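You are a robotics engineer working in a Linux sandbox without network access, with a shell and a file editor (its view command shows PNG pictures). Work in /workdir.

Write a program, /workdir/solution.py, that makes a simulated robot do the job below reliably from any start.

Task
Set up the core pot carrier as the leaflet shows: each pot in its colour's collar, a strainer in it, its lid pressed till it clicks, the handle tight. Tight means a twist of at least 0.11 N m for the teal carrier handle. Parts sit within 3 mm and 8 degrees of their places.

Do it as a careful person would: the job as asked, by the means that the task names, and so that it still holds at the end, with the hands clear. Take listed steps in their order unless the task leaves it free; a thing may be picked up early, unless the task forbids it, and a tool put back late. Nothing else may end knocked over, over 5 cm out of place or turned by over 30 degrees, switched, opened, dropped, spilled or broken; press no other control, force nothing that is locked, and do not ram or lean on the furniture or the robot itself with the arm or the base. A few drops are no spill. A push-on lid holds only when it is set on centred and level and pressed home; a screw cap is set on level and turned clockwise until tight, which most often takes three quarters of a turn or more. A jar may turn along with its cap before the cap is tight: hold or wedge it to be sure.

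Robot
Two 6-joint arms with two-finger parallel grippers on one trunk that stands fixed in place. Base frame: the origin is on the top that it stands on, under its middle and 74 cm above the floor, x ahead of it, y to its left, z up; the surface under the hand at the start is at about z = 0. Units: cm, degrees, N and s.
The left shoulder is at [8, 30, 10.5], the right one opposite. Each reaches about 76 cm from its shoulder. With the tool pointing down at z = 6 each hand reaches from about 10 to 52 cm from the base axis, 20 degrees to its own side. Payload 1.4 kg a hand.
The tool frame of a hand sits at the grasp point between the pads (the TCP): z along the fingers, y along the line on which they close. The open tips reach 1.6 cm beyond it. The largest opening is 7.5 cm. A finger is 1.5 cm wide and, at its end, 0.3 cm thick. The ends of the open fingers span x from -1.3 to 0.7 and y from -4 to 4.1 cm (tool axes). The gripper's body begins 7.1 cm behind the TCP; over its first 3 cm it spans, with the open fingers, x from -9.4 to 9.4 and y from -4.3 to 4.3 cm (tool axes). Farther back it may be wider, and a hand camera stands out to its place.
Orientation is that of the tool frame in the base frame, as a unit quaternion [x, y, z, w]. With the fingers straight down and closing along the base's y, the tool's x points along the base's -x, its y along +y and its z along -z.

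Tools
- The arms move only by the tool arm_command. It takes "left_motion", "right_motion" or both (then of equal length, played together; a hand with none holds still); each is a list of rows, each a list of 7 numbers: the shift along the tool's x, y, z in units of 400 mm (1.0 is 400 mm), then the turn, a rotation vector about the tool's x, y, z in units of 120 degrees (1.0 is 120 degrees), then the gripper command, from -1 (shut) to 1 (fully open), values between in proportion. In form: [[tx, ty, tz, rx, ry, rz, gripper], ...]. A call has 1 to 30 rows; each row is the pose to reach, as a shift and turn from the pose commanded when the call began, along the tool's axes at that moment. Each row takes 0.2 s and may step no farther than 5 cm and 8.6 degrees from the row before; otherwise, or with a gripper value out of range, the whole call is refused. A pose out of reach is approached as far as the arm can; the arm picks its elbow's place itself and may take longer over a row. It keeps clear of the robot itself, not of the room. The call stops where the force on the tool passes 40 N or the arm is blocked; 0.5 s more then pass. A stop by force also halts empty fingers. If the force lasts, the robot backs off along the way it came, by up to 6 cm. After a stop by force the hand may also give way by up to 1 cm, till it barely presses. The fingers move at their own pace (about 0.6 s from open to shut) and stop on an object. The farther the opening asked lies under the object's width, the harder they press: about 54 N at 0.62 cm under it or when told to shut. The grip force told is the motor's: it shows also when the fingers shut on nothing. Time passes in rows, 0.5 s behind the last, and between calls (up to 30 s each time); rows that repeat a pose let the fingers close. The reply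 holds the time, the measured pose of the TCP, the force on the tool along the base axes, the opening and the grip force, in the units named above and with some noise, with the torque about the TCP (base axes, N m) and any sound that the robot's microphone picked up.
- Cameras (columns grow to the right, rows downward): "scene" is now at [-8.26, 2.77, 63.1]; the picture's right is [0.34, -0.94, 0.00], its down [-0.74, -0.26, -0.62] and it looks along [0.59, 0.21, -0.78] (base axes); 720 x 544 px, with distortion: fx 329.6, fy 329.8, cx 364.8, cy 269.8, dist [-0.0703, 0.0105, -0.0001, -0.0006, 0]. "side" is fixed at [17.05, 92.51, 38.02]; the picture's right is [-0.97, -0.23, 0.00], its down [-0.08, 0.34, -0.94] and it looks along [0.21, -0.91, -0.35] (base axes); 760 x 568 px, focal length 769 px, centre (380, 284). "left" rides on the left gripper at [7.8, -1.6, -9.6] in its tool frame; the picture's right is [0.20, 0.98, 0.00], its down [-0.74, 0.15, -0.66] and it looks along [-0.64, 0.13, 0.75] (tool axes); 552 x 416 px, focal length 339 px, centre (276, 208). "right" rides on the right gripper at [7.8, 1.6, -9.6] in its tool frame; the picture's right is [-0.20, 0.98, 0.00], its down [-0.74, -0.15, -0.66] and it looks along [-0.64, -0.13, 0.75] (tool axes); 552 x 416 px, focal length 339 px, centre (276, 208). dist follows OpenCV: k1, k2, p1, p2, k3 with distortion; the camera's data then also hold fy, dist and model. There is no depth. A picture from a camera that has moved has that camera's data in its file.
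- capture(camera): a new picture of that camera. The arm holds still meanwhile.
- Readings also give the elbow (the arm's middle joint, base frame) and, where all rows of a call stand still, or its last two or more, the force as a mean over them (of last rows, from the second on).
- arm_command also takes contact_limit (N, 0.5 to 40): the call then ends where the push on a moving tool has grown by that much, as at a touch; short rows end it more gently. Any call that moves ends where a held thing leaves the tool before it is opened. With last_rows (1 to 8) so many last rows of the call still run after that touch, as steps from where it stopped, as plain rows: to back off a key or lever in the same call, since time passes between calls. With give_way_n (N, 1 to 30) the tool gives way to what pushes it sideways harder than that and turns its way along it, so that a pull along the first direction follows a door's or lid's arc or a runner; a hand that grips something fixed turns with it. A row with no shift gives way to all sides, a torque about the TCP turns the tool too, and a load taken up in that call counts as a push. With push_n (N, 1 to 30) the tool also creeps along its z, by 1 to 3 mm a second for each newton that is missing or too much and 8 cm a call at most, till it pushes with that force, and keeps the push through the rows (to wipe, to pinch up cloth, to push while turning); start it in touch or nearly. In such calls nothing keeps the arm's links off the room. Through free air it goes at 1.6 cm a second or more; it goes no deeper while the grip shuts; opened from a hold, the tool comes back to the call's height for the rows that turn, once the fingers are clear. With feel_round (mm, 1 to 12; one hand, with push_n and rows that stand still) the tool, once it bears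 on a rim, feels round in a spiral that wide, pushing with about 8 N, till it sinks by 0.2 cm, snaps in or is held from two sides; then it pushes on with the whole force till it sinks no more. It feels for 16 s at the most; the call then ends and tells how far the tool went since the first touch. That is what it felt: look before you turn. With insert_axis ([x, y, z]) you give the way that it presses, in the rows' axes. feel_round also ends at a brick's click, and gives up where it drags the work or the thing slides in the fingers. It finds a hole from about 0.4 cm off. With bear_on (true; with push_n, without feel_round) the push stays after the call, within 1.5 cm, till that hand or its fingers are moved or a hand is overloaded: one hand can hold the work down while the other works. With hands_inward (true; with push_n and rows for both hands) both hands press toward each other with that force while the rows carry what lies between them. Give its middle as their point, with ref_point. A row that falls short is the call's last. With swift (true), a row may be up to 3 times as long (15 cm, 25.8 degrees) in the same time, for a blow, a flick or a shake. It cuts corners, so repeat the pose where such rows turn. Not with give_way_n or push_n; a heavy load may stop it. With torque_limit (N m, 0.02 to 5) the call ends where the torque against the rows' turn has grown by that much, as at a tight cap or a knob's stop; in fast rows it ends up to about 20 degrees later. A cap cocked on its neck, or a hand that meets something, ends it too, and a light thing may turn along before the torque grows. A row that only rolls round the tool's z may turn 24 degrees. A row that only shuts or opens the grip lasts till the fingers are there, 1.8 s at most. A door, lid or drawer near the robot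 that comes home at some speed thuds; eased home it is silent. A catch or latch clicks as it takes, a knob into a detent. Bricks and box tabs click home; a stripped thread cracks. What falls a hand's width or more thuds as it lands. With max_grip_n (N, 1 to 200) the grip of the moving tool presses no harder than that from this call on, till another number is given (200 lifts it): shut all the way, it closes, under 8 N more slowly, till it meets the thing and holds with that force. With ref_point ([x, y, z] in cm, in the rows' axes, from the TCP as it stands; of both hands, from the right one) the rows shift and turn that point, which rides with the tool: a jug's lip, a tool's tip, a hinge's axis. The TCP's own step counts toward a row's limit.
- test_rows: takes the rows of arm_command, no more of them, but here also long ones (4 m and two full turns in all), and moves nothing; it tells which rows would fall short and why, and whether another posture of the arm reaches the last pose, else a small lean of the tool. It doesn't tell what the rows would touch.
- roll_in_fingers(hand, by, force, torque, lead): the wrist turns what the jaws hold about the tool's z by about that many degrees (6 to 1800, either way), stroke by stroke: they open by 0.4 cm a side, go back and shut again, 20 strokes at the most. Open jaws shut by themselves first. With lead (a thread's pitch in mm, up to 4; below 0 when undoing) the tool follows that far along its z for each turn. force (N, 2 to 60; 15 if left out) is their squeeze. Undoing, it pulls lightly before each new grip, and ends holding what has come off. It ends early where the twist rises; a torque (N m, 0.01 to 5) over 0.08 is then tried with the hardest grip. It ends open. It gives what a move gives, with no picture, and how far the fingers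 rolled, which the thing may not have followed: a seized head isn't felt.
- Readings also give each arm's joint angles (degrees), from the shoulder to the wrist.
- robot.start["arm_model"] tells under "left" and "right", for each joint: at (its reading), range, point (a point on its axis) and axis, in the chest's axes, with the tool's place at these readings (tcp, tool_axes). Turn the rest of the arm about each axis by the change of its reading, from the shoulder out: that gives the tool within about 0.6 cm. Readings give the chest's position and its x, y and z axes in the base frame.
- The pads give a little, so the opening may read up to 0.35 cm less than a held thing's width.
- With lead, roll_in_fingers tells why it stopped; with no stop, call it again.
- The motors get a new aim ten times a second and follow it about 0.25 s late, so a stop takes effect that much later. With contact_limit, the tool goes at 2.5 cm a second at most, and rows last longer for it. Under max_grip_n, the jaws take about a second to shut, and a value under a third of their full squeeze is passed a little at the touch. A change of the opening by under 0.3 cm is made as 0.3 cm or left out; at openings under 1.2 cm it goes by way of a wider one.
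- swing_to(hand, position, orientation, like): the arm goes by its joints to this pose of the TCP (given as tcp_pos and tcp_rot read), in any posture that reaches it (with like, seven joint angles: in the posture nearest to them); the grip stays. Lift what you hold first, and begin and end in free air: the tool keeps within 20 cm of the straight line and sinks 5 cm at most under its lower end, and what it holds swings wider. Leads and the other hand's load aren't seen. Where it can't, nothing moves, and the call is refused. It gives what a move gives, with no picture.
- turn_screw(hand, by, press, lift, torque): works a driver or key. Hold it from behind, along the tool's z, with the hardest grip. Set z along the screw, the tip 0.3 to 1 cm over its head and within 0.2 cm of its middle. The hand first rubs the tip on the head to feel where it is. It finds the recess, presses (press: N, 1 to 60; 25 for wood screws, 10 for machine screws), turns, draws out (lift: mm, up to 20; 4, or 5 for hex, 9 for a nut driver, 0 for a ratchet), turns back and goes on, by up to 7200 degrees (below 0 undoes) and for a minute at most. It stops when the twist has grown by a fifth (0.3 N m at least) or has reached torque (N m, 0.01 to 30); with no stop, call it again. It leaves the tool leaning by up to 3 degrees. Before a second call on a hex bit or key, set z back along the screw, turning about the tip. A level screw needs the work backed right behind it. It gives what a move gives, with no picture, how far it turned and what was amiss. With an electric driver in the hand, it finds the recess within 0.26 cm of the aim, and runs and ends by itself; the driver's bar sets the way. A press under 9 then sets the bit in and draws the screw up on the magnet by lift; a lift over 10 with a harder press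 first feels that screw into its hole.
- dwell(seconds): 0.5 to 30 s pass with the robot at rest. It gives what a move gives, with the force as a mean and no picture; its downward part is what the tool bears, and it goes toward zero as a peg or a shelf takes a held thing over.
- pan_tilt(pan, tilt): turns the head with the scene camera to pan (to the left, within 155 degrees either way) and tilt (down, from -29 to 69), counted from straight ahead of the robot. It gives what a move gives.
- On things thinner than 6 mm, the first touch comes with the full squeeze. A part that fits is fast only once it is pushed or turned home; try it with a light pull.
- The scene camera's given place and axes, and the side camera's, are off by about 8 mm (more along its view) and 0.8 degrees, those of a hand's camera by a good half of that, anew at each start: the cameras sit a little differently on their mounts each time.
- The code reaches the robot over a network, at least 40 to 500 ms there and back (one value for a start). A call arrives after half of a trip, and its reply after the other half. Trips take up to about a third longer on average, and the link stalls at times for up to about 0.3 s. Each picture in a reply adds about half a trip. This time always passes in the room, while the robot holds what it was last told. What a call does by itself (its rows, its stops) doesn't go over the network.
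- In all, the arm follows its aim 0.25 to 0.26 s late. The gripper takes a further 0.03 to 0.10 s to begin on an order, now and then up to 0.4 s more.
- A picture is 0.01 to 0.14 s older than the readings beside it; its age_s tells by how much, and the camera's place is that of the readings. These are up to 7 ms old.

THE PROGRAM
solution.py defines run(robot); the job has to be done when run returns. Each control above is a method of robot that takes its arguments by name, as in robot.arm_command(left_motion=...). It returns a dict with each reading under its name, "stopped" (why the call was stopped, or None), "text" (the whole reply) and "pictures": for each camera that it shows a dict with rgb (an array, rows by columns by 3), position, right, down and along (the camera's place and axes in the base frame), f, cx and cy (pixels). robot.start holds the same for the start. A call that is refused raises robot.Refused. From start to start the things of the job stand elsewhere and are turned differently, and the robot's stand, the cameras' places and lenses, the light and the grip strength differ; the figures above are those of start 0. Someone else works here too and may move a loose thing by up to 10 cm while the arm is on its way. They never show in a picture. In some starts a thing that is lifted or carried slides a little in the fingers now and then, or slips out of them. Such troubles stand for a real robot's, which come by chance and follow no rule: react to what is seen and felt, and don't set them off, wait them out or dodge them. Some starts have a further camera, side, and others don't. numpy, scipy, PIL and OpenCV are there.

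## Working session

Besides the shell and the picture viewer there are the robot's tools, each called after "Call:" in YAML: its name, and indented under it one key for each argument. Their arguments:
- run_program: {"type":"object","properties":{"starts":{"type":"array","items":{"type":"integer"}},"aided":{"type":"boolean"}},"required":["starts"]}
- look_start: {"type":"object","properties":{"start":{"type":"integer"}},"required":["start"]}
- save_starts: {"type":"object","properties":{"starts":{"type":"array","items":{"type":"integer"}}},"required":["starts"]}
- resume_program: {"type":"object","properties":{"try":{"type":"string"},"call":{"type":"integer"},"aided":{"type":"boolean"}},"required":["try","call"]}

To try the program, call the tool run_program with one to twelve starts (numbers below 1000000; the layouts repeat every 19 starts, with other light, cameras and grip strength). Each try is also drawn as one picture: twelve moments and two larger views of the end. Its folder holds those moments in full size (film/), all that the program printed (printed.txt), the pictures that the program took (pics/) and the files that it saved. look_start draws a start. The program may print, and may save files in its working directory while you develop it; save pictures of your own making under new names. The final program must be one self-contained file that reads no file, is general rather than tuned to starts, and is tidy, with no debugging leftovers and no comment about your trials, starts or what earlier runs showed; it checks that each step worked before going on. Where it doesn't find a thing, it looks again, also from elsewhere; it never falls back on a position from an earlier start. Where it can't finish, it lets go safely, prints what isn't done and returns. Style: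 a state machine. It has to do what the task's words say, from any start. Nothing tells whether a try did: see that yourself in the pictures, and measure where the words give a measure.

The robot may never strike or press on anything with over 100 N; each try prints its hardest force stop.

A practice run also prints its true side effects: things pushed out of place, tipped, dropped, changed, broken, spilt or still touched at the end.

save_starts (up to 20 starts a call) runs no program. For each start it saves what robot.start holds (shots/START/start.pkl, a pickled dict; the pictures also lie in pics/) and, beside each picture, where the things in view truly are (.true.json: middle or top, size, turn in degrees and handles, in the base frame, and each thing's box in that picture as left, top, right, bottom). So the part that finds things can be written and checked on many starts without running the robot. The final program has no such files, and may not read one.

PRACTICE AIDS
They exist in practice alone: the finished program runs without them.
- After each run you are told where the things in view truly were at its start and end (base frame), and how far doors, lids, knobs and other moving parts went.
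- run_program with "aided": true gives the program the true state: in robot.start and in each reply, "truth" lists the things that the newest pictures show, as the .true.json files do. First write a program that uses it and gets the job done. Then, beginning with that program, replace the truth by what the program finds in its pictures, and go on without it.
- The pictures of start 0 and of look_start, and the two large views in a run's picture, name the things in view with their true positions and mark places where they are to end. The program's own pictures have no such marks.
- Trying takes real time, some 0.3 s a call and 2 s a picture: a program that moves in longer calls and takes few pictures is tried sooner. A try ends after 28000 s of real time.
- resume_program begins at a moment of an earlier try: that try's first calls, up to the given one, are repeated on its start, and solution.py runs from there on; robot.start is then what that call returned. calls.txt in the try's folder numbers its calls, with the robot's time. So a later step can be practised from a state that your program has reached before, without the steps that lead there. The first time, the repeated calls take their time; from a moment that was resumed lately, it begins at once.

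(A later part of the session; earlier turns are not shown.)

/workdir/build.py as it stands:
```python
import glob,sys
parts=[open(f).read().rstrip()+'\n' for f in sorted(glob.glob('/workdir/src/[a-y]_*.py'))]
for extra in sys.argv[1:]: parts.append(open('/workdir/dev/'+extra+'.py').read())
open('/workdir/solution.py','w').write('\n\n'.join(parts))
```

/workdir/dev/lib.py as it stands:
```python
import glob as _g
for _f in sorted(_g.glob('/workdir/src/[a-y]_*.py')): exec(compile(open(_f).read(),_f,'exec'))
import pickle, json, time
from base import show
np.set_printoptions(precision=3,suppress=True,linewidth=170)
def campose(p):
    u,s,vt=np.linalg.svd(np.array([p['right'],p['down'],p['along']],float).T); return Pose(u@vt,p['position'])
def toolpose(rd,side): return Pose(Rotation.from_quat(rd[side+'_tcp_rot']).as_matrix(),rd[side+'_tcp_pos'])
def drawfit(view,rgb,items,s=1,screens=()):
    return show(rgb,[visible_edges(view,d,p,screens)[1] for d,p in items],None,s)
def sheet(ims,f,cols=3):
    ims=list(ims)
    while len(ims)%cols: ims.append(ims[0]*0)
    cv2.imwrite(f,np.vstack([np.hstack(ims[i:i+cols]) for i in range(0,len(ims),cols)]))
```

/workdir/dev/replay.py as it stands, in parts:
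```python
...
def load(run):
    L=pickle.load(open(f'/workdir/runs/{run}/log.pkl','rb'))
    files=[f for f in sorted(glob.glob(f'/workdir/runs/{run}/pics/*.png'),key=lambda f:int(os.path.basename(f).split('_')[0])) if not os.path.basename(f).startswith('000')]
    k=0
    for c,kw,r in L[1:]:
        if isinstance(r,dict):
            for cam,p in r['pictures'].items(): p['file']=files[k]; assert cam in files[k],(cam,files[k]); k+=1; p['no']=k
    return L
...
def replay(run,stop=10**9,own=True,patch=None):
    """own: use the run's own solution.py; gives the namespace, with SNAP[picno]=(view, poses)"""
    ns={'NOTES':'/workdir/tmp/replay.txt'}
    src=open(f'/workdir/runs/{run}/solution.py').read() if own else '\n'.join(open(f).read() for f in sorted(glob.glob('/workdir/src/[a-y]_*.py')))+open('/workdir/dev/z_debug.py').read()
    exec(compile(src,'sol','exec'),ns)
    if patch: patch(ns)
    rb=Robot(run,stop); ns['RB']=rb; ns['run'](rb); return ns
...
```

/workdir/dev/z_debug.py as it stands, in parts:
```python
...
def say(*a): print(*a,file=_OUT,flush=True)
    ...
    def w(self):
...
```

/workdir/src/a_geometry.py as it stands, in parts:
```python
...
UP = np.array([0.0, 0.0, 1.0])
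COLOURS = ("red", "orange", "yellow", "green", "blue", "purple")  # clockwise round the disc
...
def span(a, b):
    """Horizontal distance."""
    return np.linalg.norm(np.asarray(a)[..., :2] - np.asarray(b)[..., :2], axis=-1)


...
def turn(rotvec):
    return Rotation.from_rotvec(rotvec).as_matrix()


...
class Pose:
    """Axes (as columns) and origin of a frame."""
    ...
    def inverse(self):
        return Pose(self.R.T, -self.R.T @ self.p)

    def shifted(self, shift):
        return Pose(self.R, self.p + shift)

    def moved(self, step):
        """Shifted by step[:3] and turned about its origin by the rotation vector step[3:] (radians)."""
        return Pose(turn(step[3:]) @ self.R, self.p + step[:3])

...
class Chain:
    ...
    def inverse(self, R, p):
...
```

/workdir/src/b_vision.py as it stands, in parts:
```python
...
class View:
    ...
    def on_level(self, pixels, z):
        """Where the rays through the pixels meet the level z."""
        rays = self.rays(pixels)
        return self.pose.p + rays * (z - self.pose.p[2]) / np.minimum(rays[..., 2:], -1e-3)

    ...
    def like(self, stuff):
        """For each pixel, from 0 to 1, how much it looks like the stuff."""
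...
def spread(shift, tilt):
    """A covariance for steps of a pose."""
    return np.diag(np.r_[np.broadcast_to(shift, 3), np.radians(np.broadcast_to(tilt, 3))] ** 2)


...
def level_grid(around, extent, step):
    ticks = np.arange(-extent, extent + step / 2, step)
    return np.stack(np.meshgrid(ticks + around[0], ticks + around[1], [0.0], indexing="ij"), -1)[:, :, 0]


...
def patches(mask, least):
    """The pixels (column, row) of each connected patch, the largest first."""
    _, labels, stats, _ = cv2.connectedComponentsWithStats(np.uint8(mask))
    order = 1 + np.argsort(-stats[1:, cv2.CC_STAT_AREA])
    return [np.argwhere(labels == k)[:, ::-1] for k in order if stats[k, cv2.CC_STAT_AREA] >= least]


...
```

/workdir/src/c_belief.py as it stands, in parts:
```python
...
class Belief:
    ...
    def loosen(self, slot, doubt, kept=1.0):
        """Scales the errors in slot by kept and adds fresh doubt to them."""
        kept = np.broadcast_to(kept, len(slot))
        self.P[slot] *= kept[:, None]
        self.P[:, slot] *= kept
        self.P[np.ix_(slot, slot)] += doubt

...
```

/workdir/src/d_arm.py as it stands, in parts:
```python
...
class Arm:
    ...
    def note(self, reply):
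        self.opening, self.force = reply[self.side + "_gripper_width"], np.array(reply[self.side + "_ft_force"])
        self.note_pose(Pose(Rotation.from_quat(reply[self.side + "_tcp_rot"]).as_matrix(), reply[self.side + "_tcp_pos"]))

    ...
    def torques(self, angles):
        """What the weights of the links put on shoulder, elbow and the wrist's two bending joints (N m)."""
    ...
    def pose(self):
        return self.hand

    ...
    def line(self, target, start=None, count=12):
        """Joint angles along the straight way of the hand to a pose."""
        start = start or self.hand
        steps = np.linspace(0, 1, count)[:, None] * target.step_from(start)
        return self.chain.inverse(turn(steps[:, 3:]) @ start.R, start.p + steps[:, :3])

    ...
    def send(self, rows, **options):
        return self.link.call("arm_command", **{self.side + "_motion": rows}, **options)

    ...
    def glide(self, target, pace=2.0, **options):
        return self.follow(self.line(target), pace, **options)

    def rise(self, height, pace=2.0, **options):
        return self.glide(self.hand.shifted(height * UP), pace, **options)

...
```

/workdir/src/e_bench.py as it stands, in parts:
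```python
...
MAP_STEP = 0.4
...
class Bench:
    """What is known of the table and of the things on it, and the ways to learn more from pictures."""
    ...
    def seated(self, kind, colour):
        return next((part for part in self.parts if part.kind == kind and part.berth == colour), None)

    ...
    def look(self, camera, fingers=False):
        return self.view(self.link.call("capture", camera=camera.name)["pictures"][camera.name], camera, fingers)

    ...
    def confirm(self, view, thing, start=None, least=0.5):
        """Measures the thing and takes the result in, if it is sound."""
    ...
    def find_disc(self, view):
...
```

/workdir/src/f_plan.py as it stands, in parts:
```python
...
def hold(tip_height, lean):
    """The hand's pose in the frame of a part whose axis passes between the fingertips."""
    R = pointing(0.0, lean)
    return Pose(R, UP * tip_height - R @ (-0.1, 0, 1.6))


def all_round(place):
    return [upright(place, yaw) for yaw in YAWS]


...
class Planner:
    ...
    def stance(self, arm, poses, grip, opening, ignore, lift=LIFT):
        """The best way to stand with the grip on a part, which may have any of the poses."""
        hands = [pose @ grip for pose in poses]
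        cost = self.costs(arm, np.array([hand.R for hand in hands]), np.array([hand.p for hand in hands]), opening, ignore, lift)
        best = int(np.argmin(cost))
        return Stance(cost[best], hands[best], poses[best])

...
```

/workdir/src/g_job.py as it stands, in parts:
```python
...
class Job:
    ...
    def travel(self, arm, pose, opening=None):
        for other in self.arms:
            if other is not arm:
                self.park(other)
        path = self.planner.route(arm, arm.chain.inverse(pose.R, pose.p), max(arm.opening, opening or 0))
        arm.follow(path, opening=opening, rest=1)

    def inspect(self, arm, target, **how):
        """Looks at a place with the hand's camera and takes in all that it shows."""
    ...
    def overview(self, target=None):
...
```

```bash
cd /workdir && python -c "
import cv2,numpy as np
ims=[cv2.imread('runs/003_start0/pics/%s_right.png'%n) for n in ('018','021','023')]
im=np.hstack(ims); im=(255*(im/255.)**0.75).astype('uint8'); cv2.imwrite('tmp/a.png',im)"; ls runs/003_start0; head -c 1500 shots/1/pics/000_scene.true.json
```

```text
calls.txt
film
film.png
log.pkl
pics
printed.txt
solution.py
{"time_s": 0.0, "things": [{"name": "carrier disc", "centre": [30.6, -17.3, 1.1], "size": [16.4, 16.4, 2.2], "yaw": -90.0, "tilt": 0, "foot_top_z": [0.0, 2.2], "box": [335, 228, 403, 287]}, {"name": "red core pot", "centre": [37.8, -41.0, 1.9], "size": [3.2, 3.2, 3.0], "yaw": -90.0, "tilt": 0, "foot_top_z": [0.4, 3.4], "box": [437, 197, 452, 214]}, {"name": "white core strainer", "centre": [44.5, -41.0, 2.2], "size": [2.6, 2.6, 3.5], "yaw": -90.0, "tilt": 0, "foot_top_z": [0.4, 3.9], "box": [427, 180, 439, 195]}, {"name": "orange core pot", "centre": [37.7, 16.4, 1.9], "size": [3.2, 3.2, 3.0], "yaw": -84.0, "tilt": 0, "foot_top_z":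 [0.4, 3.4], "box": [212, 262, 231, 280]}, {"name": "white core strainer", "centre": [44.4, 17.2, 2.2], "size": [2.6, 2.6, 3.5], "yaw": -84.0, "tilt": 0, "foot_top_z": [0.4, 3.9], "box": [206, 241, 223, 257]}, {"name": "yellow core pot", "centre": [39.2, 2.9, 1.9], "size": [3.2, 3.2, 3.0], "yaw": -84.0, "tilt": 0, "foot_top_z": [0.4, 3.4], "box": [268, 240, 285, 258]}, {"name": "white core strainer", "centre": [45.9, 3.6, 2.2], "size": [2.6, 2.6, 3.5], "yaw": -84.0, "tilt": 0, "foot_top_z": [0.4, 3.9], "box": [261, 221, 276, 237]}, {"name": "green core pot", "centre": [37.8, -47.8, 1.9], "size": [3.2, 3.2, 3.0], "yaw": -90.0, "tilt": 0, "foot_top_z": [0.4, 3.4]}, {"name": "white core strainer", "centre": [44.5, -47.8, 2.2], "size": [2.6, 2.6, 3.5], "yaw": -90.0, "tilt": 0, "foot_top_z": [0.4, 3.9]}, {"name": "blue core pot", "centre": [37.8, -34.2, 
```

View /workdir/tmp/a.png

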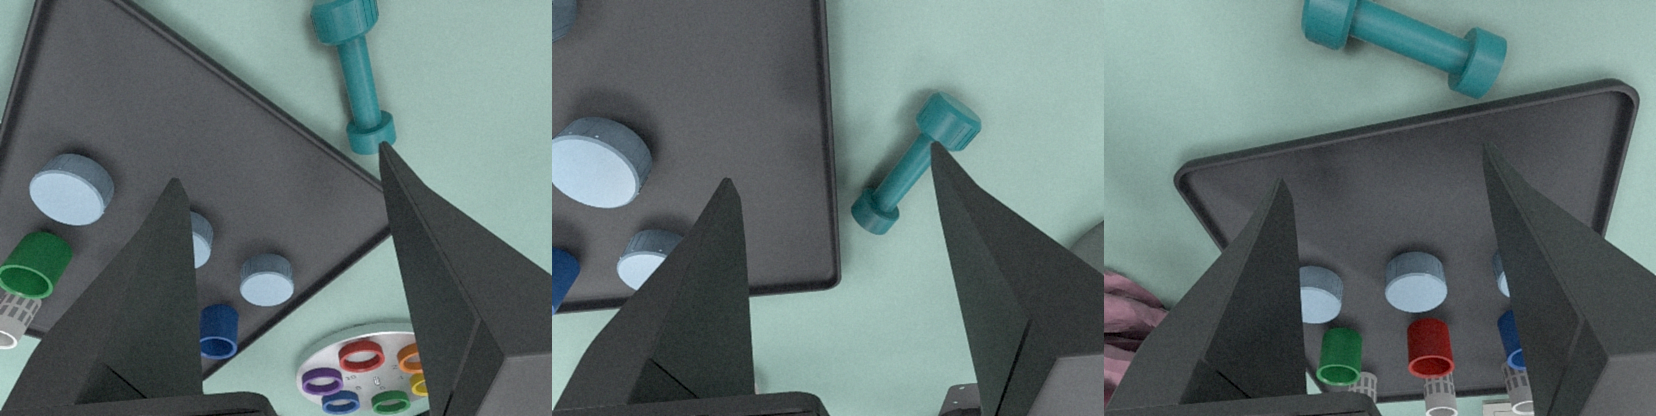

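```bash
cd /workdir && cat >> dev/z_debug.py <<'EOF'
# ---- checkpoints
import io as _io, zlib as _zl, base64 as _b64
def _dumps(job):
    G=globals()
    class P(_pk.Pickler):
        def persistent_id(s,o):
            if isinstance(o,type) and G.get(o.__name__) is o and o.__name__!='Rotation': return ('cls',o.__name__)
            if o is job.link.robot: return ('robot',0)
            if o is job.bench.grid: return ('grid',0)
    f=_io.BytesIO(); P(f).dump(job); return _zl.compress(f.getvalue())
def _loads(b,robot):
    G=globals()
    class U(_pk.Unpickler):
        def persistent_load(s,i): return G[i[1]] if i[0]=='cls' else robot if i[0]=='robot' else level_grid((25,0),90,MAP_STEP)
    return U(_io.BytesIO(_zl.decompress(b))).load()
EOF
cat > dev/mkstate.py <<'EOF'
# python mkstate.py RUN CALL -> runs/RUN/ck_CALL.bin : the job as it stands just before the call after CALL
import sys; sys.path.insert(0,'/workdir/dev')
from replay import *
run,stop=sys.argv[1],int(sys.argv[2])
def patch(ns):
    s=open('/workdir/dev/z_debug.py').read(); exec(s[s.index('# ---- checkpoints'):],ns)
ns=replay(run,stop,patch=patch)
open(f'/workdir/runs/{run}/ck_{stop}.bin','wb').write(ns['_dumps'](ns['_S']['job'])); print(open('/workdir/tmp/replay.txt').read()[-300:])
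EOF
tail -3 runs/008_start1/calls.txt; tail -5 runs/008_start1/notes.txt | cut -c1-200; time python dev/mkstate.py 008_start1 414; ls -la runs/008_start1/ck*
```

```text
412 507.7 s arm_command
413 509.1 s arm_command
414 509.3 s capture
  #414 pic 171 right
      ok  disc sup 0.88/162 chi 1 step [-0.04  0.    0.03] [ 0.  -0.   0.1] at [ 30.66 -17.99   0.03] tilt 0.0
      ok  green lid sup 0.94/80 chi 3 step [0.04 0.15 0.18] [ 0.7 -0.1 -0. ] at [ 25.03 -17.84   3.83] tilt 0.6 loc [-5.63  0.03  3.8 ]
CHOOSE t509
END t509
.5 g 0.1  
  #414 pic 171 right
      ok  disc sup 0.88/162 chi 1 step [-0.04  0.    0.03] [ 0.  -0.   0.1] at [ 30.66 -17.99   0.03] tilt 0.0
      ok  green lid sup 0.94/80 chi 3 step [0.04 0.15 0.18] [ 0.7 -0.1 -0. ] at [ 25.03 -17.84   3.83] tilt 0.6 loc [-5.63  0.03  3.8 ]
CHOOSE t509
END t509

-rw-r--r-- 1 agent agent 389351 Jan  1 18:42 runs/008_start1/ck_414.bin
real	0m24.393s
user	0m23.666s
sys	0m0.479s
```

```bash
cd /workdir && cat > dev/p1.py <<'EOF'
def run(robot):
    try:
        job=_loads(open('/workdir/runs/008_start1/ck_414.bin','rb').read(),robot); _S['job']=job
        B=job.bench; arm=job.arms[1]
        arm.rise(2)
        for k,c in enumerate(COLOURS):
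            lid=B.seated('lid',c); grip=hold(1.8,12)
            st=job.planner.stance(arm,all_round(lid.pose().p),grip,0.0,[p for p in B.parts if p.berth==c],lift=3)
            say('LID',c,lid.pose().p,st.cost)
            job.travel(arm,st.hand.shifted(3*UP),0.0)
            v=B.look(arm.camera); B.find_disc(v); B.confirm(v,lid)
            h=st.hand.shifted(lid.pose().p-st.part.p)
            arm.glide(h.shifted(0.4*UP),1.0,rest=1)
            v=B.look(arm.camera); B.find_disc(v); B.confirm(v,lid)
            try:
                if k<2:
                    for d in np.arange(0,1.9,0.2):
                        r=arm.glide(h.shifted(-d*UP),1.0,rest=1)
                        if 'click' in r['text'] or arm.force[2]>33: break
                elif k<4:
                    ax=(arm.hand.R.T@-UP).tolist()
                    for f in (8,16,28):
                        r=arm.send([[0.]*6+[arm.grip]]*10,push_n=f,insert_axis=ax)
                        if 'click' in r['text']: break
                else:
                    arm.glide(h.shifted(-2.0*UP),0.3,contact_limit=30)
            except Stopped as e: say('stopped',e)
            except robot.Refused as e: pass
            v=B.look(arm.camera); B.find_disc(v)
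            arm.rise(3,rest=1)
            B.belief.loosen(lid.slot,spread((0.1,0.1,0.4),2))
            v=B.look(arm.camera); B.find_disc(v); B.confirm(v,lid)
        job.overview(job.disc.pose().p)
        v=B.look(B.scene)
        px=patches(v.like('teal')*v.clear>0.5,30); P=[v.on_level(p.mean(0),1.4) for p in px]; say(P,[len(p) for p in px])
        P=[p for p in P if span(p,(25,-35,0))<25][0]
        for how in (dict(distance=20,lowest=7),dict(roll=60,lean=5,distance=20,lowest=7),dict(roll=-60,lean=5,distance=20,lowest=7),dict(roll=110,lean=20,distance=20,lowest=7),dict(roll=-110,lean=20,distance=20,lowest=7)):
            job.inspect(arm,P,**how); say('CAM',_S['pic'],arm.camera.pose().R.tolist(),arm.camera.pose().p.tolist())
        open('ck_end.bin','wb').write(_dumps(job))
    except BaseException:
        say(_tb.format_exc()); print(_tb.format_exc()[-300:])
    finally: _pk.dump(_LOG,open('log.pkl','wb'))
EOF
python build.py z_debug p1
```

```text
(no output)
```

Call:
resume_program:
  try: "008_start1"
  call: 414
  aided: true

```text
start 1: the program ran to its end; ended at 613 s after 82 calls; force stops 1, the hardest at 42 N; side effects: none; picture: runs/009_start1/film.png
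truly, at the start (base frame, cm): carrier disc middle [30.6, -17.3, 1.1], turned -90.0 degrees; red core pot middle [37.8, -41.0, 1.9], turned -90.0 degrees; white core strainer middle [44.5, -41.0, 2.2], turned -90.0 degrees; orange core pot middle [37.7, 16.4, 1.9], turned -84.0 degrees; white core strainer middle [44.4, 17.2, 2.2], turned -84.0 degrees; yellow core pot middle [39.2, 2.9, 1.9], turned -84.0 degrees; white core strainer middle [45.9, 3.6, 2.2], turned -84.0 degrees; green core pot middle [37.8, -47.8, 1.9], turned -90.0 degrees; white core strainer middle [44.5, -47.8, 2.2], turned -90.0 degrees; blue core pot middle [37.8, -34.2, 1.9], turned -90.0 degrees; white core strainer middle [44.5, -34.2, 2.2], turned -90.0 degrees; purple core pot middle [38.5, 9.7, 1.9], turned -84.0 degrees; white core strainer middle [45.1, 10.4, 2.2], turned -84.0 degrees; pale blue pot lid middle [31.1, -41.0, 1.3], turned -90.0 degrees; pale blue pot lid middle [31.1, 15.7, 1.3], turned -84.0 degrees; pale blue pot lid middle [32.6, 2.2, 1.3], turned -84.0 degrees
truly, at the end (base frame, cm): carrier disc middle [30.5, -17.4, 1.1], turned -91.0 degrees; red core pot middle [36.1, -17.4, 2.8], turned -51.0 degrees; white core strainer middle [33.4, -12.6, 3.5], turned -44.0 degrees; orange core pot middle [33.4, -22.2, 2.8], turned 148.0 degrees; white core strainer middle [27.7, -12.4, 3.5], turned -128.0 degrees; yellow core pot middle [20.4, -27.0, 2.8], turned -24.0 degrees; white core strainer middle [20.3, -27.0, 2.0], turned -26.0 degrees; green core pot middle [24.9, -17.4, 2.8], turned -52.0 degrees; white core strainer middle [33.4, -22.2, 3.5], turned -33.0 degrees; blue core pot middle [27.7, -12.4, 2.8], turned -38.0 degrees; white core strainer middle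 [36.2, -17.3, 3.5], turned -51.0 degrees; purple core pot middle [33.4, -12.5, 2.8], turned -105.0 degrees; white core strainer middle [24.8, -17.3, 3.5], turned -137.0 degrees; pale blue pot lid middle [33.4, -12.5, 4.7], turned 40.0 degrees; pale blue pot lid middle [24.9, -17.4, 4.7], turned -55.0 degrees; pale blue pot lid middle [27.7, -12.4, 4.7], turned -124.0 degrees
```

```bash
cd /workdir && cut -c1-330 runs/009_start1/notes.txt | grep -v "ok  disc\|^CAM" | head -130
```

```text
  #1 t510.5 arm r n2 [ 24.99 -18.18  11.54] F [-0.5 -0.5 -0.7] Tz 0.02 w 4.5 g 0.1  
LID red [ 36.26 -18.07   3.86] 0.34117091116961235
  #2 t513.6 arm r n12 [ 35.59 -18.14  10.53] F [4.8 1.2 1.4] Tz 0.08 w 0.0 g 38.3  
  #3 pic 1 right
      ok  red lid sup 0.95/73 chi 2 step [ 0.16  0.04 -0.23] [-0.1 -0.4 -0. ] at [ 36.29 -18.06   3.82] tilt 0.3 loc [5.63 0.06 3.79]
  #4 t515.4 arm r n4 [ 36.29 -18.14   7.83] F [0.  0.5 0.7] Tz 0.02 w 0.0 g 38.5  
  #5 pic 2 right
      ok  red lid sup 0.95/66 chi 1 step [ 0.09  0.01 -0.1 ] [-0. -0. -0.] at [ 36.31 -18.06   3.81] tilt 0.4 loc [5.65 0.06 3.78]
  #6 t516.7 arm r n2 [ 36.12 -18.13   7.47] F [1.7 1.3 3.9] Tz 0.01 w 0.0 g 38.4  
  #7 t517.8 arm r n2 [ 36.11 -18.13   7.44] F [1.3 0.5 6.2] Tz -0.01 w 0.0 g 38.7  
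  #8 t518.8 arm r n2 [ 36.18 -18.17   7.38] F [0.1 0.4 9. ] Tz -0.03 w 0.0 g 38.6  
  #9 t519.9 arm r n2 [ 36.17 -18.16   7.33] F [ 0.6 -0.4 12.5] Tz 0.02 w 0.0 g 38.3  
  #10 t521.1 arm r n3 [ 36.14 -18.13   7.16] F [-0.5 -0.9 17.4] Tz 0.0 w 0.0 g 38.0  heard: snap
  #11 t522.4 arm r n3 [ 36.11 -18.13   7.1 ] F [-1.1 -0.2 22.5] Tz 0.0 w 0.0 g 38.9  
  #12 t523.6 arm r n3 [ 35.99 -18.17   6.68] F [-2.3 -1.3 26.9] Tz 0.06 w 0.0 g 39.0  
  #13 t524.7 arm r n2 [ 35.95 -18.15   6.54] F [-2.6 -2.5 30.9] Tz 0.06 w 0.0 g 38.5  
  #14 t525.8 arm r n2 [ 35.81 -18.26   7.45] F [0.9 0.7 1.9] Tz 0.02 w 0.0 g 38.8 stopped in row 2 (right hand): the force on the tool passed its limit at 42 N (the readings are from after the stop); the commanded pose is now the measured one stops so far: 1, the hardest at 42 N stopped in row 2 (right hand): the force on the to
stopped stopped in row 2 (right hand): the force on the tool passed its limit at 42 N (the readings are from after the stop); the commanded pose is now the measured one
  #15 pic 3 right
  #16 t527.4 arm r n3 [ 35.92 -18.24   9.31] F [-0.6 -0.3 -0.6] Tz 0.0 w 0.0 g 0.1  stops so far: 1, the hardest at 42 N
  #17 pic 4 right
      ok  red lid sup 0.90/69 chi 2 step [ 0.2   0.04 -0.24] [ 0.2 -0.4  0. ] at [ 36.41 -18.04   3.69] tilt 0.7 loc [5.75 0.08 3.67]
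LID orange [ 33.33 -22.95   3.53] 0.34763897129176863
  #18 t528.9 arm r n3 [ 33.17 -22.86  10.04] F [ 0.9  0.2 -1.7] Tz 0.07 w 0.0 g 0.1  stops so far: 1, the hardest at 42 N
  #19 pic 5 right
      BAD orange lid sup 0.31/78 chi 1 step [ 0.   -0.01 -0.17] [-1.1 -1.  -0. ] at [ 33.33 -22.95   3.53] tilt 0.0 loc [ 2.79 -4.89  3.5 ]
  #20 t530.7 arm r n4 [ 32.85 -23.     8.13] F [1.5 1.2 7.3] Tz 0.03 w 0.0 g 0.2  stops so far: 1, the hardest at 42 N
  #21 pic 6 right
      BAD orange lid sup 0.34/66 chi 1 step [ 0.04  0.   -0.29] [-1.  -0.8 -0. ] at [ 33.33 -22.95   3.53] tilt 0.0 loc [ 2.79 -4.89  3.5 ]
  #22 t532.2 arm r n3 [ 33.29 -22.82   7.4 ] F [0.7 0.7 9. ] Tz 0.01 w 0.0 g 0.1  stops so far: 1, the hardest at 42 N
  #23 t533.3 arm r n2 [ 33.33 -22.88   7.33] F [-2.2  0.1 11.9] Tz 0.02 w 0.0 g 0.1  stops so far: 1, the hardest at 42 N
  #24 t534.3 arm r n2 [ 33.34 -22.88   7.26] F [-0.6 -0.2 17.5] Tz -0.01 w 0.0 g 0.0  stops so far: 1, the hardest at 42 N
  #25 t535.6 arm r n3 [ 33.29 -22.89   7.08] F [-3.   1.6 23.2] Tz 0.0 w 0.0 g 0.0  heard: snap stops so far: 1, the hardest at 42 N
  #26 t536.8 arm r n3 [ 33.1  -22.94   6.68] F [-2.   0.5 26.6] Tz -0.01 w 0.0 g 0.0  stops so far: 1, the hardest at 42 N
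  #27 t537.9 arm r n2 [ 33.1  -22.94   6.64] F [-2.2  0.4 33.2] Tz -0.01 w 0.0 g 0.0  stops so far: 1, the hardest at 42 N
  #28 pic 7 right
      BAD disc sup 0.32/133 chi 1 step [0.03 0.02 0.02] [ 0.  -0.1  0. ] at [ 30.65 -18.     0.03] tilt 0.0
      BAD disc sup 0.32/133 chi 1 step [0.03 0.02 0.02] [ 0.  -0.1  0. ] at [ 30.65 -18.     0.03] tilt 0.0
      BAD disc sup 0.25/137 chi 0 step [ 0.23 -0.25 -0.02] [-0.  0.  2.] at [ 29.95 -18.4    0.  ] tilt 0.0
  #29 t539.6 arm r n3 [ 33.27 -22.84   7.19] F [-1.6  0.  14.7] Tz 0.04 w 0.0 g 0.1  stops so far: 1, the hardest at 42 N
  #30 pic 8 right
      ok  orange lid sup 0.87/62 chi 3 step [ 0.22 -0.    0.17] [-1.2 -2.4  0. ] at [ 33.48 -22.96   3.78] tilt 2.5 loc [ 2.93 -4.89  3.76]
LID yellow [ 27.82 -22.76   3.81] 0.3525610070523643
  #31 t541.1 arm r n3 [ 25.74 -23.8    8.35] F [1.1 0.6 0.3] Tz -0.03 w 0.0 g 0.0  heard: snap stops so far: 1, the hardest at 42 N
  #32 pic 9 right
      BAD yellow lid sup 0.13/40 chi 1 step [-0.04 -0.01  0.03] [-0.3 -1.  -0. ] at [ 27.82 -22.76   3.81] tilt 0.4 loc [-2.73 -4.82  3.78]
  #33 t542.9 arm r n4 [ 27.33 -23.02   7.61] F [ 0.6  0.2 -0.3] Tz 0.01 w 0.0 g 0.1  stops so far: 1, the hardest at 42 N
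  #34 pic 10 right
      BAD yellow lid sup 0.07/63 chi 0 step [-0.03 -0.    0.02] [-0.3 -0.7 -0. ] at [ 27.82 -22.76   3.81] tilt 0.4 loc [-2.73 -4.82  3.78]
  #35 t545.8 arm r n10 [ 27.37 -23.03   7.13] F [0.1 0.4 8.7] Tz -0.01 w 0.0 g 0.0  stops so far: 1, the hardest at 42 N
  #36 t548.5 arm r n10 [ 27.41 -23.02   7.05] F [-1.6  0.3 17.1] Tz -0.02 w 0.0 g 0.0  stops so far: 1, the hardest at 42 N
  #37 t551.2 arm r n10 [ 29.29 -22.48   4.18] F [-3.3 -0.9 20.3] Tz 0.03 w 0.0 g 0.1  stops so far: 1, the hardest at 42 N
  #38 pic 11 right
  #39 t552.7 arm r n3 [ 29.15 -22.56   4.98] F [-0.9 -0.8  0.4] Tz -0.01 w 0.0 g 0.0  stops so far: 1, the hardest at 42 N
  #40 pic 12 right
      BAD yellow lid sup 0.06/60 chi 0 step [-0.01  0.   -0.05] [-0.1 -0.1  0. ] at [ 27.82 -22.76   3.81] tilt 0.4 loc [-2.73 -4.83  3.78]
LID green [ 25.03 -17.84   3.84] 0.3547651714699379
  #41 t554.7 arm r n5 [ 23.59 -18.44   9.98] F [1.4 0.1 0.1] Tz 0.04 w 0.0 g 0.2  stops so far: 1, the hardest at 42 N
  #42 pic 13 right
      ok  green lid sup 0.97/64 chi 2 step [ 0.08  0.01 -0.04] [-0.3 -0.2 -0. ] at [ 25.03 -17.86   3.87] tilt 0.5 loc [-5.62  0.01  3.84]
  #43 t556.5 arm r n4 [ 24.66 -17.82   7.61] F [1.5 0.5 0.4] Tz -0.05 w 0.0 g 0.0  stops so far: 1, the hardest at 42 N
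  #44 pic 14 right
      ok  green lid sup 0.95/63 chi 1 step [ 0.09  0.03 -0.07] [ 0.2 -0.4 -0. ] at [ 25.04 -17.86   3.88] tilt 0.7 loc [-5.61  0.01  3.85]
  #45 t559.4 arm r n10 [ 24.71 -17.75   7.47] F [ 0.4 -0.8  8.9] Tz 0.02 w 0.0 g 0.1  stops so far: 1, the hardest at 42 N
  #46 t562.1 arm r n10 [ 24.72 -17.77   7.32] F [-0.3 -0.2 18.5] Tz -0.06 w 0.0 g 0.0  heard: snap stops so far: 1, the hardest at 42 N
  #47 t564.7 arm r n10 [ 24.61 -17.72   7.  ] F [-3.6 -3.1 28.7] Tz -0.04 w 0.0 g 0.0  stops so far: 1, the hardest at 42 N
  #48 pic 15 right
      BAD disc sup 0.16/201 chi 1 step [-0.05  0.02 -0.02] [-0.   0.   0.1] at [ 30.65 -18.     0.03] tilt 0.0
      BAD disc sup 0.75/206 chi 38 step [-0.21 -0.03 -0.23] [-0.1  0.4  0. ] at [ 30.65 -18.     0.03] tilt 0.0
  #49 t566.5 arm r n3 [ 24.7  -17.71   7.45] F [-3.1 -2.7  4.3] Tz 0.04 w 0.0 g 0.0  stops so far: 1, the hardest at 42 N
  #50 pic 16 right
      ok  green lid sup 0.89/62 chi 1 step [0.09 0.02 0.09] [ 0.1 -2.1 -0. ] at [ 24.97 -17.84   3.98] tilt 2.3 loc [-5.56  0.01  3.98]
LID blue [ 27.84 -13.05   3.8 ] 0.3431288710561397
  #51 t568.1 arm r n3 [ 27.68 -13.36   9.4 ] F [-1.3 -0.9 -0.3] Tz -0.02 w 0.0 g 0.1  stops so far: 1, the hardest at 42 N
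  #52 pic 17 right
      ok  blue lid sup 0.95/69 chi 1 step [ 0.1   0.07 -0.12] [-0.1 -0.3 -0. ] at [ 27.89 -13.02   3.8 ] tilt 0.4 loc [-2.82  4.89  3.8 ]
  #53 t569.6 arm r n3 [ 27.82 -13.19   7.81] F [ 0.3  0.  -0.6] Tz -0.05 w 0.0 g 0.2  stops so far: 1, the hardest at 42 N
  #54 pic 18 right
      ok  blue lid sup 1.00/63 chi 2 step [ 0.1   0.06 -0.11] [-0.3 -0.  -0. ] at [ 27.92 -13.01   3.78] tilt 0.5 loc [-2.8   4.9   3.78]
  #55 t572.4 arm r n9 [ 27.8  -13.11   7.31] F [ 1.5 -0.6 18.7] Tz 0.07 w 0.0 g 0.0  heard: snap stops so far: 1, the hardest at 42 N
  #56 pic 19 right
  #57 t573.9 arm r n3 [ 27.61 -13.38   8.15] F [-1.1 -1.4 -0.1] Tz 0.03 w 0.0 g 0.0  stops so far: 1, the hardest at 42 N
  #58 pic 20 right
      ok  blue lid sup 0.91/64 chi 1 step [ 0.13  0.08 -0.13] [ 0.6 -0.4 -0. ] at [ 28.   -12.95   3.73] tilt 0.9 loc [-2.73  4.94  3.73]
LID purple [ 33.54 -13.2    3.84] 0.34888904795566084
  #59 t575.6 arm r n3 [ 33.14 -13.06  10.04] F [-2.3 -1.5 -0.9] Tz 0.01 w 0.0 g 0.0  stops so far: 1, the hardest at 42 N
  #60 pic 21 right
      ok  purple lid sup 0.94/72 chi 2 step [ 0.13  0.03 -0.12] [-0.2 -0.1 -0. ] at [ 33.57 -13.25   3.86] tilt 0.4 loc [2.83 4.84 3.86]
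  #61 t577.4 arm r n4 [ 33.31 -13.32   7.84] F [ 0.1 -0.6 -0.2] Tz 0.0 w 0.0 g 0.1  stops so far: 1, the hardest at 42 N
  #62 pic 22 right
      ok  purple lid sup 0.98/66 chi 2 step [ 0.11  0.04 -0.1 ] [-0.1 -0.5 -0. ] at [ 33.58 -13.25   3.86] tilt 0.5 loc [2.84 4.85 3.86]
  #63 t580.1 arm r n9 [ 33.37 -13.37   7.27] F [-0.5  0.  15.4] Tz -0.04 w 0.0 g 0.1  heard: snap stops so far: 1, the hardest at 42 N
  #64 pic 23 right
  #65 t581.7 arm r n3 [ 33.18 -13.49   8.38] F [-3.1 -1.8 -0.5] Tz -0.02 w 0.0 g 0.2  stops so far: 1, the hardest at 42 N
  #66 pic 24 right
      ok  purple lid sup 0.92/66 chi 2 step [ 0.19  0.05 -0.26] [-0.1 -0.7 -0. ] at [ 33.69 -13.23   3.71] tilt 1.0 loc [2.94 4.87 3.71]
  #67 t586.1 arm r n17 [ 15.17 -56.48  20.19] F [ 1.   2.4 -2.6] Tz -0.04 w 0.0 g 0.0  stops so far: 1, the hardest at 42 N
  #68 t587.3 pan r n0 [ 15.16 -56.47  20.19] F [ 0.1  0.1 -0.1] Tz -0.02 w 0.0 g 0.1  stops so far: 1, the hardest at 42 N
  #69 t588.4 dwe r n0 [ 15.16 -56.47  20.2 ] F [ 0.3  0.2 -0.5] Tz 0.02 w 0.0 g 0.1  stops so far: 1, the hardest at 42 N
  #70 pic 25 scene
  #71 pic 26 scene
[array([ 26.08, -39.87,   1.4 ])] [299]
  #72 t591.8 arm r n9 [ 23.19 -36.74   8.12] F [ 0.3 -1.1  1.1] Tz 0.01 w 7.49 g 0.2  stops so far: 1, the hardest at 42 N
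  #73 pic 27 right
  #74 t594.4 arm r n8 [ 26.05 -35.69   7.66] F [-2.3  0.7 -1.3] Tz 0.01 w 7.49 g 0.0  stops so far: 1, the hardest at 42 N
  #75 pic 28 right
  #76 t598.9 arm r n18 [ 22.05 -41.42   7.94] F [ 0.6 -0.1  0.1] Tz -0.05 w 7.49 g 0.1  stops so far: 1, the hardest at 42 N
  #77 pic 29 right
  #78 t604.8 arm r n25 [ 29.17 -35.65   7.11] F [-1.9 -0.5  0.7] Tz 0.01 w 7.49 g 0.1  stops so far: 1, the hardest at 42 N
  #79 pic 30 right
  #80 t608.8 arm r n15 [ 21.12 -38.28   8.14] F [-2.   3.5 -1.3] Tz -0.07 w 7.49 g 0.0  stops so far: 1, the hardest at 42 N
  #81 t612.4 arm r n15 [ 22.41 -44.51   7.04] F [-1.3  2.8 -1.7] Tz -0.01 w 7.49 g 0.0  stops so far: 1, the hardest at 42 N
  #82 pic 31 right
```

View /workdir/runs/009_start1/film.png

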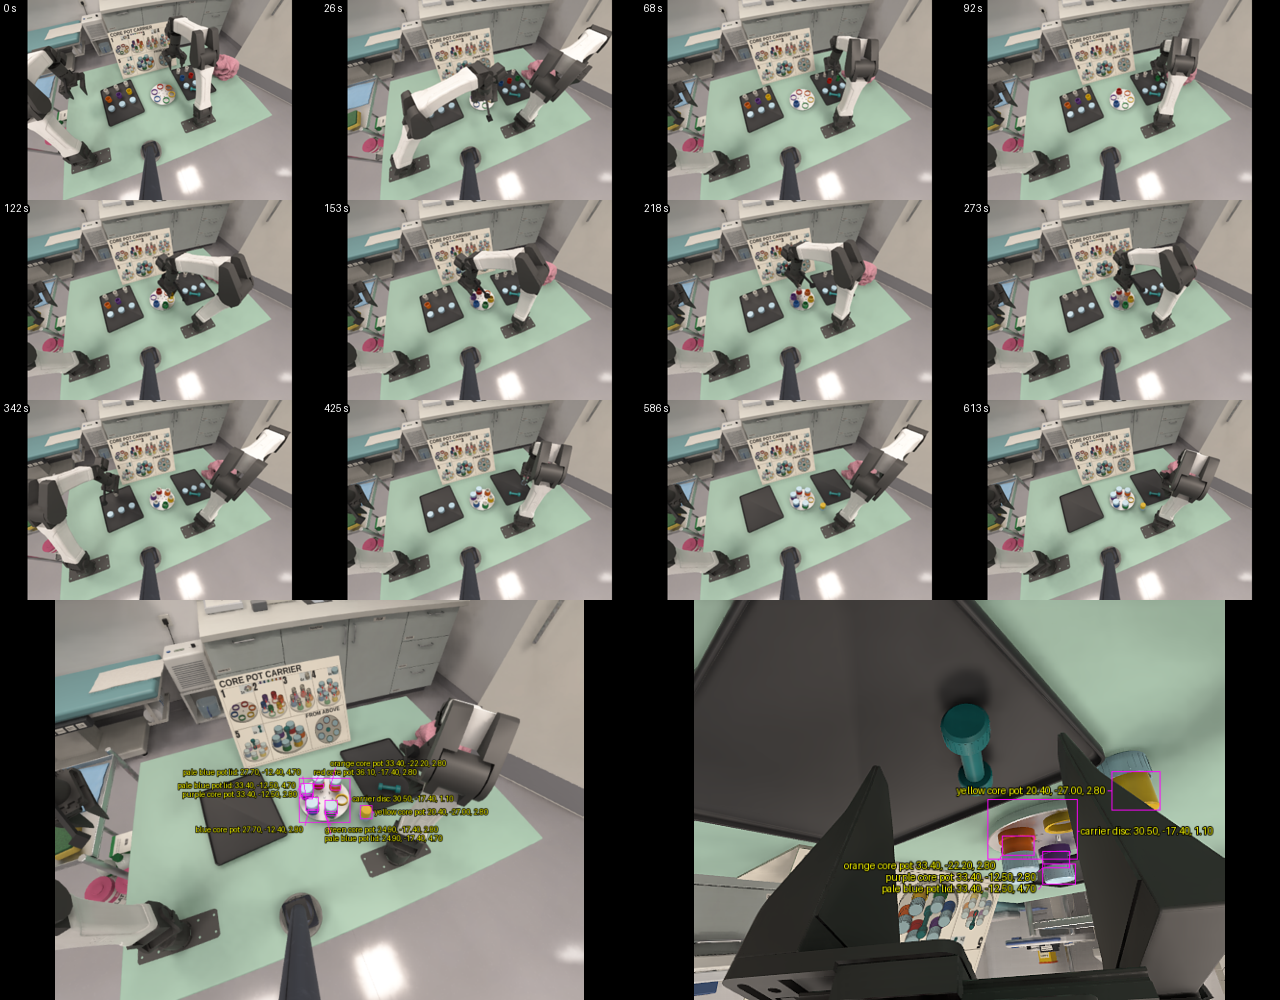

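```bash
cd /workdir && cat > dev/t9.py <<'EOF'
import sys; sys.path.insert(0,'/workdir/dev')
from lib import *
import matplotlib; matplotlib.use('Agg'); import matplotlib.pyplot as plt
run=sys.argv[1]; side=sys.argv[2]
L=pickle.load(open(f'/workdir/runs/{run}/log.pkl','rb')); st=L[0][2]
class Rb: start=st
B=Bench(Rb); arm=B.arms[side=='right']; ch=arm.chain
def joint(a): q=a.copy(); q[...,2:4]-=a[...,1:3]; return q
from scipy.optimize import least_squares
def seq(x):
    cmd=toolpose(st,side).moved(x); prev=toolpose(st,side); out=[]
    for c,kw,r in L[1:]:
        if c=='arm_command' and side+'_motion' in kw:
            rows=np.array(kw[side+'_motion']); P=[cmd@Pose(turn(np.radians(120*w[3:6])),40*w[:3]) for w in rows]
            Q=joint(np.array([ch.inverse(p.R,p.p) for p in [cmd]+P])); cmd=P[-1]; m=toolpose(r,side); a=ch.inverse(m.R,m.p)
            d=np.diff(Q,axis=0); last=np.zeros(6)
            for j in range(6):
                run_=0
                for v in d[::-1,j]:
                    if abs(v)<1e-6: continue
                    if run_*v<0: break
                    run_+=v
                last[j]=run_
            out.append((Q[-1]-joint(a),last,arm.torques(a),joint(a)-joint(ch.inverse(prev.R,prev.p)),cmd.p-m.p,np.array(r[side+'_ft_force']),abs(d[np.abs(d).sum(1)>1e-6][-1]) if np.abs(d).sum()>1e-6 else np.zeros(6))); prev=m
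    return [np.array(c) for c in zip(*out)]
lag,last,tq,mv,dp,F,sp=seq(np.zeros(6))
fig,ax=plt.subplots(3,6,figsize=(20,10))
for j in range(6):
    ax[0,j].plot(lag[:,j],'.'); ax[0,j].set_title('lag %d'%j)
    ax[1,j].plot(np.arcsinh(mv[:,j]*5),lag[:,j],'.'); ax[1,j].grid()
    if 1<=j<=4: ax[2,j].scatter(tq[:,j-1],lag[:,j],c=np.sign(last[:,j]),s=8)
ax[2,0].plot(dp,'.')
plt.tight_layout(); plt.savefig('/workdir/tmp/a.png',dpi=80)
EOF
python dev/t9.py 008_start1 right
```

```text
Traceback (most recent call last):
  File "/workdir/dev/t9.py", line 3, in <module>
    import matplotlib; matplotlib.use('Agg'); import matplotlib.pyplot as plt
    ^^^^^^^^^^^^^^^^^
ModuleNotFoundError: No module named 'matplotlib'
```

View /workdir/tmp/a.png

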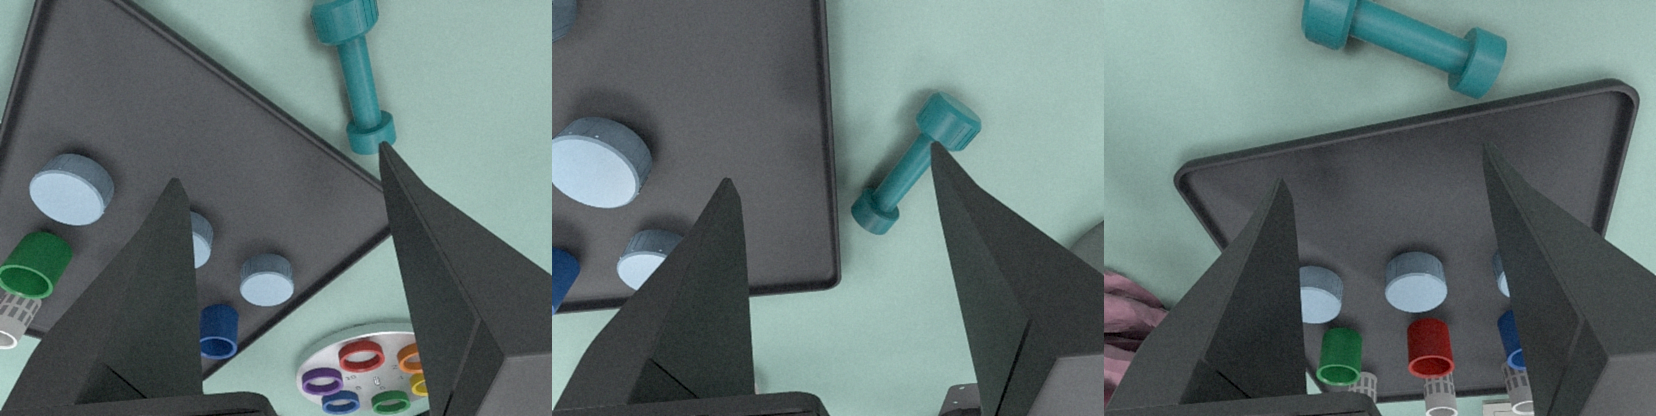

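```bash
cd /workdir && cat >> dev/lib.py <<'EOF'
def plot(series,title='',w=330,h=260):
    im=np.full((h,w,3),255,np.uint8); X=np.concatenate([s[0] for s in series]); Y=np.concatenate([s[1] for s in series])
    x0,x1,y0,y1=X.min(),X.max()+1e-9,Y.min(),Y.max()+1e-9; f=lambda x,y:(int(8+(x-x0)/(x1-x0)*(w-16)),int(h-18-(y-y0)/(y1-y0)*(h-40)))
    cv2.line(im,f(x0,0),f(x1,0),(200,200,200)); cv2.line(im,f(0,y0),f(0,y1),(200,200,200))
    for (x,y),c in zip(series,[(0,0,220),(200,0,0),(0,150,0),(0,0,0),(200,0,200),(0,160,200)]):
        for a,b in zip(x,y): cv2.circle(im,f(a,b),2,c,-1)
    cv2.putText(im,'%s y %.2f..%.2f'%(title,y0,y1),(4,13),0,0.42,(0,0,0)); cv2.putText(im,'x %.2f..%.2f'%(x0,x1),(4,h-4),0,0.42,(0,0,0)); cv2.rectangle(im,(0,0),(w-1,h-1),(0,0,0)); return im
EOF
python - <<'EOF'
s=open('/workdir/dev/t9.py').read()
s=s.replace("import matplotlib; matplotlib.use('Agg'); import matplotlib.pyplot as plt\n","")
s=s[:s.index('fig,ax=')]+'''n=np.arange(len(lag))
ims=[plot([(n,lag[:,j])],'lag%d'%j) for j in range(6)]+[plot([(np.arcsinh(mv[:,j]*5),lag[:,j])],'vs move') for j in range(6)]
ims+=[plot([(n,dp[:,k]) for k in range(3)],'dp')]+[plot([(tq[m,j-1],lag[m,j]) for m in (last[:,j]>0,last[:,j]<0)],'vs torque') for j in range(1,5)]
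sheet(ims,'/workdir/tmp/a.png',6)
'''
open('/workdir/dev/t9.py','w').write(s)
EOF
python dev/t9.py 008_start1 right
```

```text
(no output)
```

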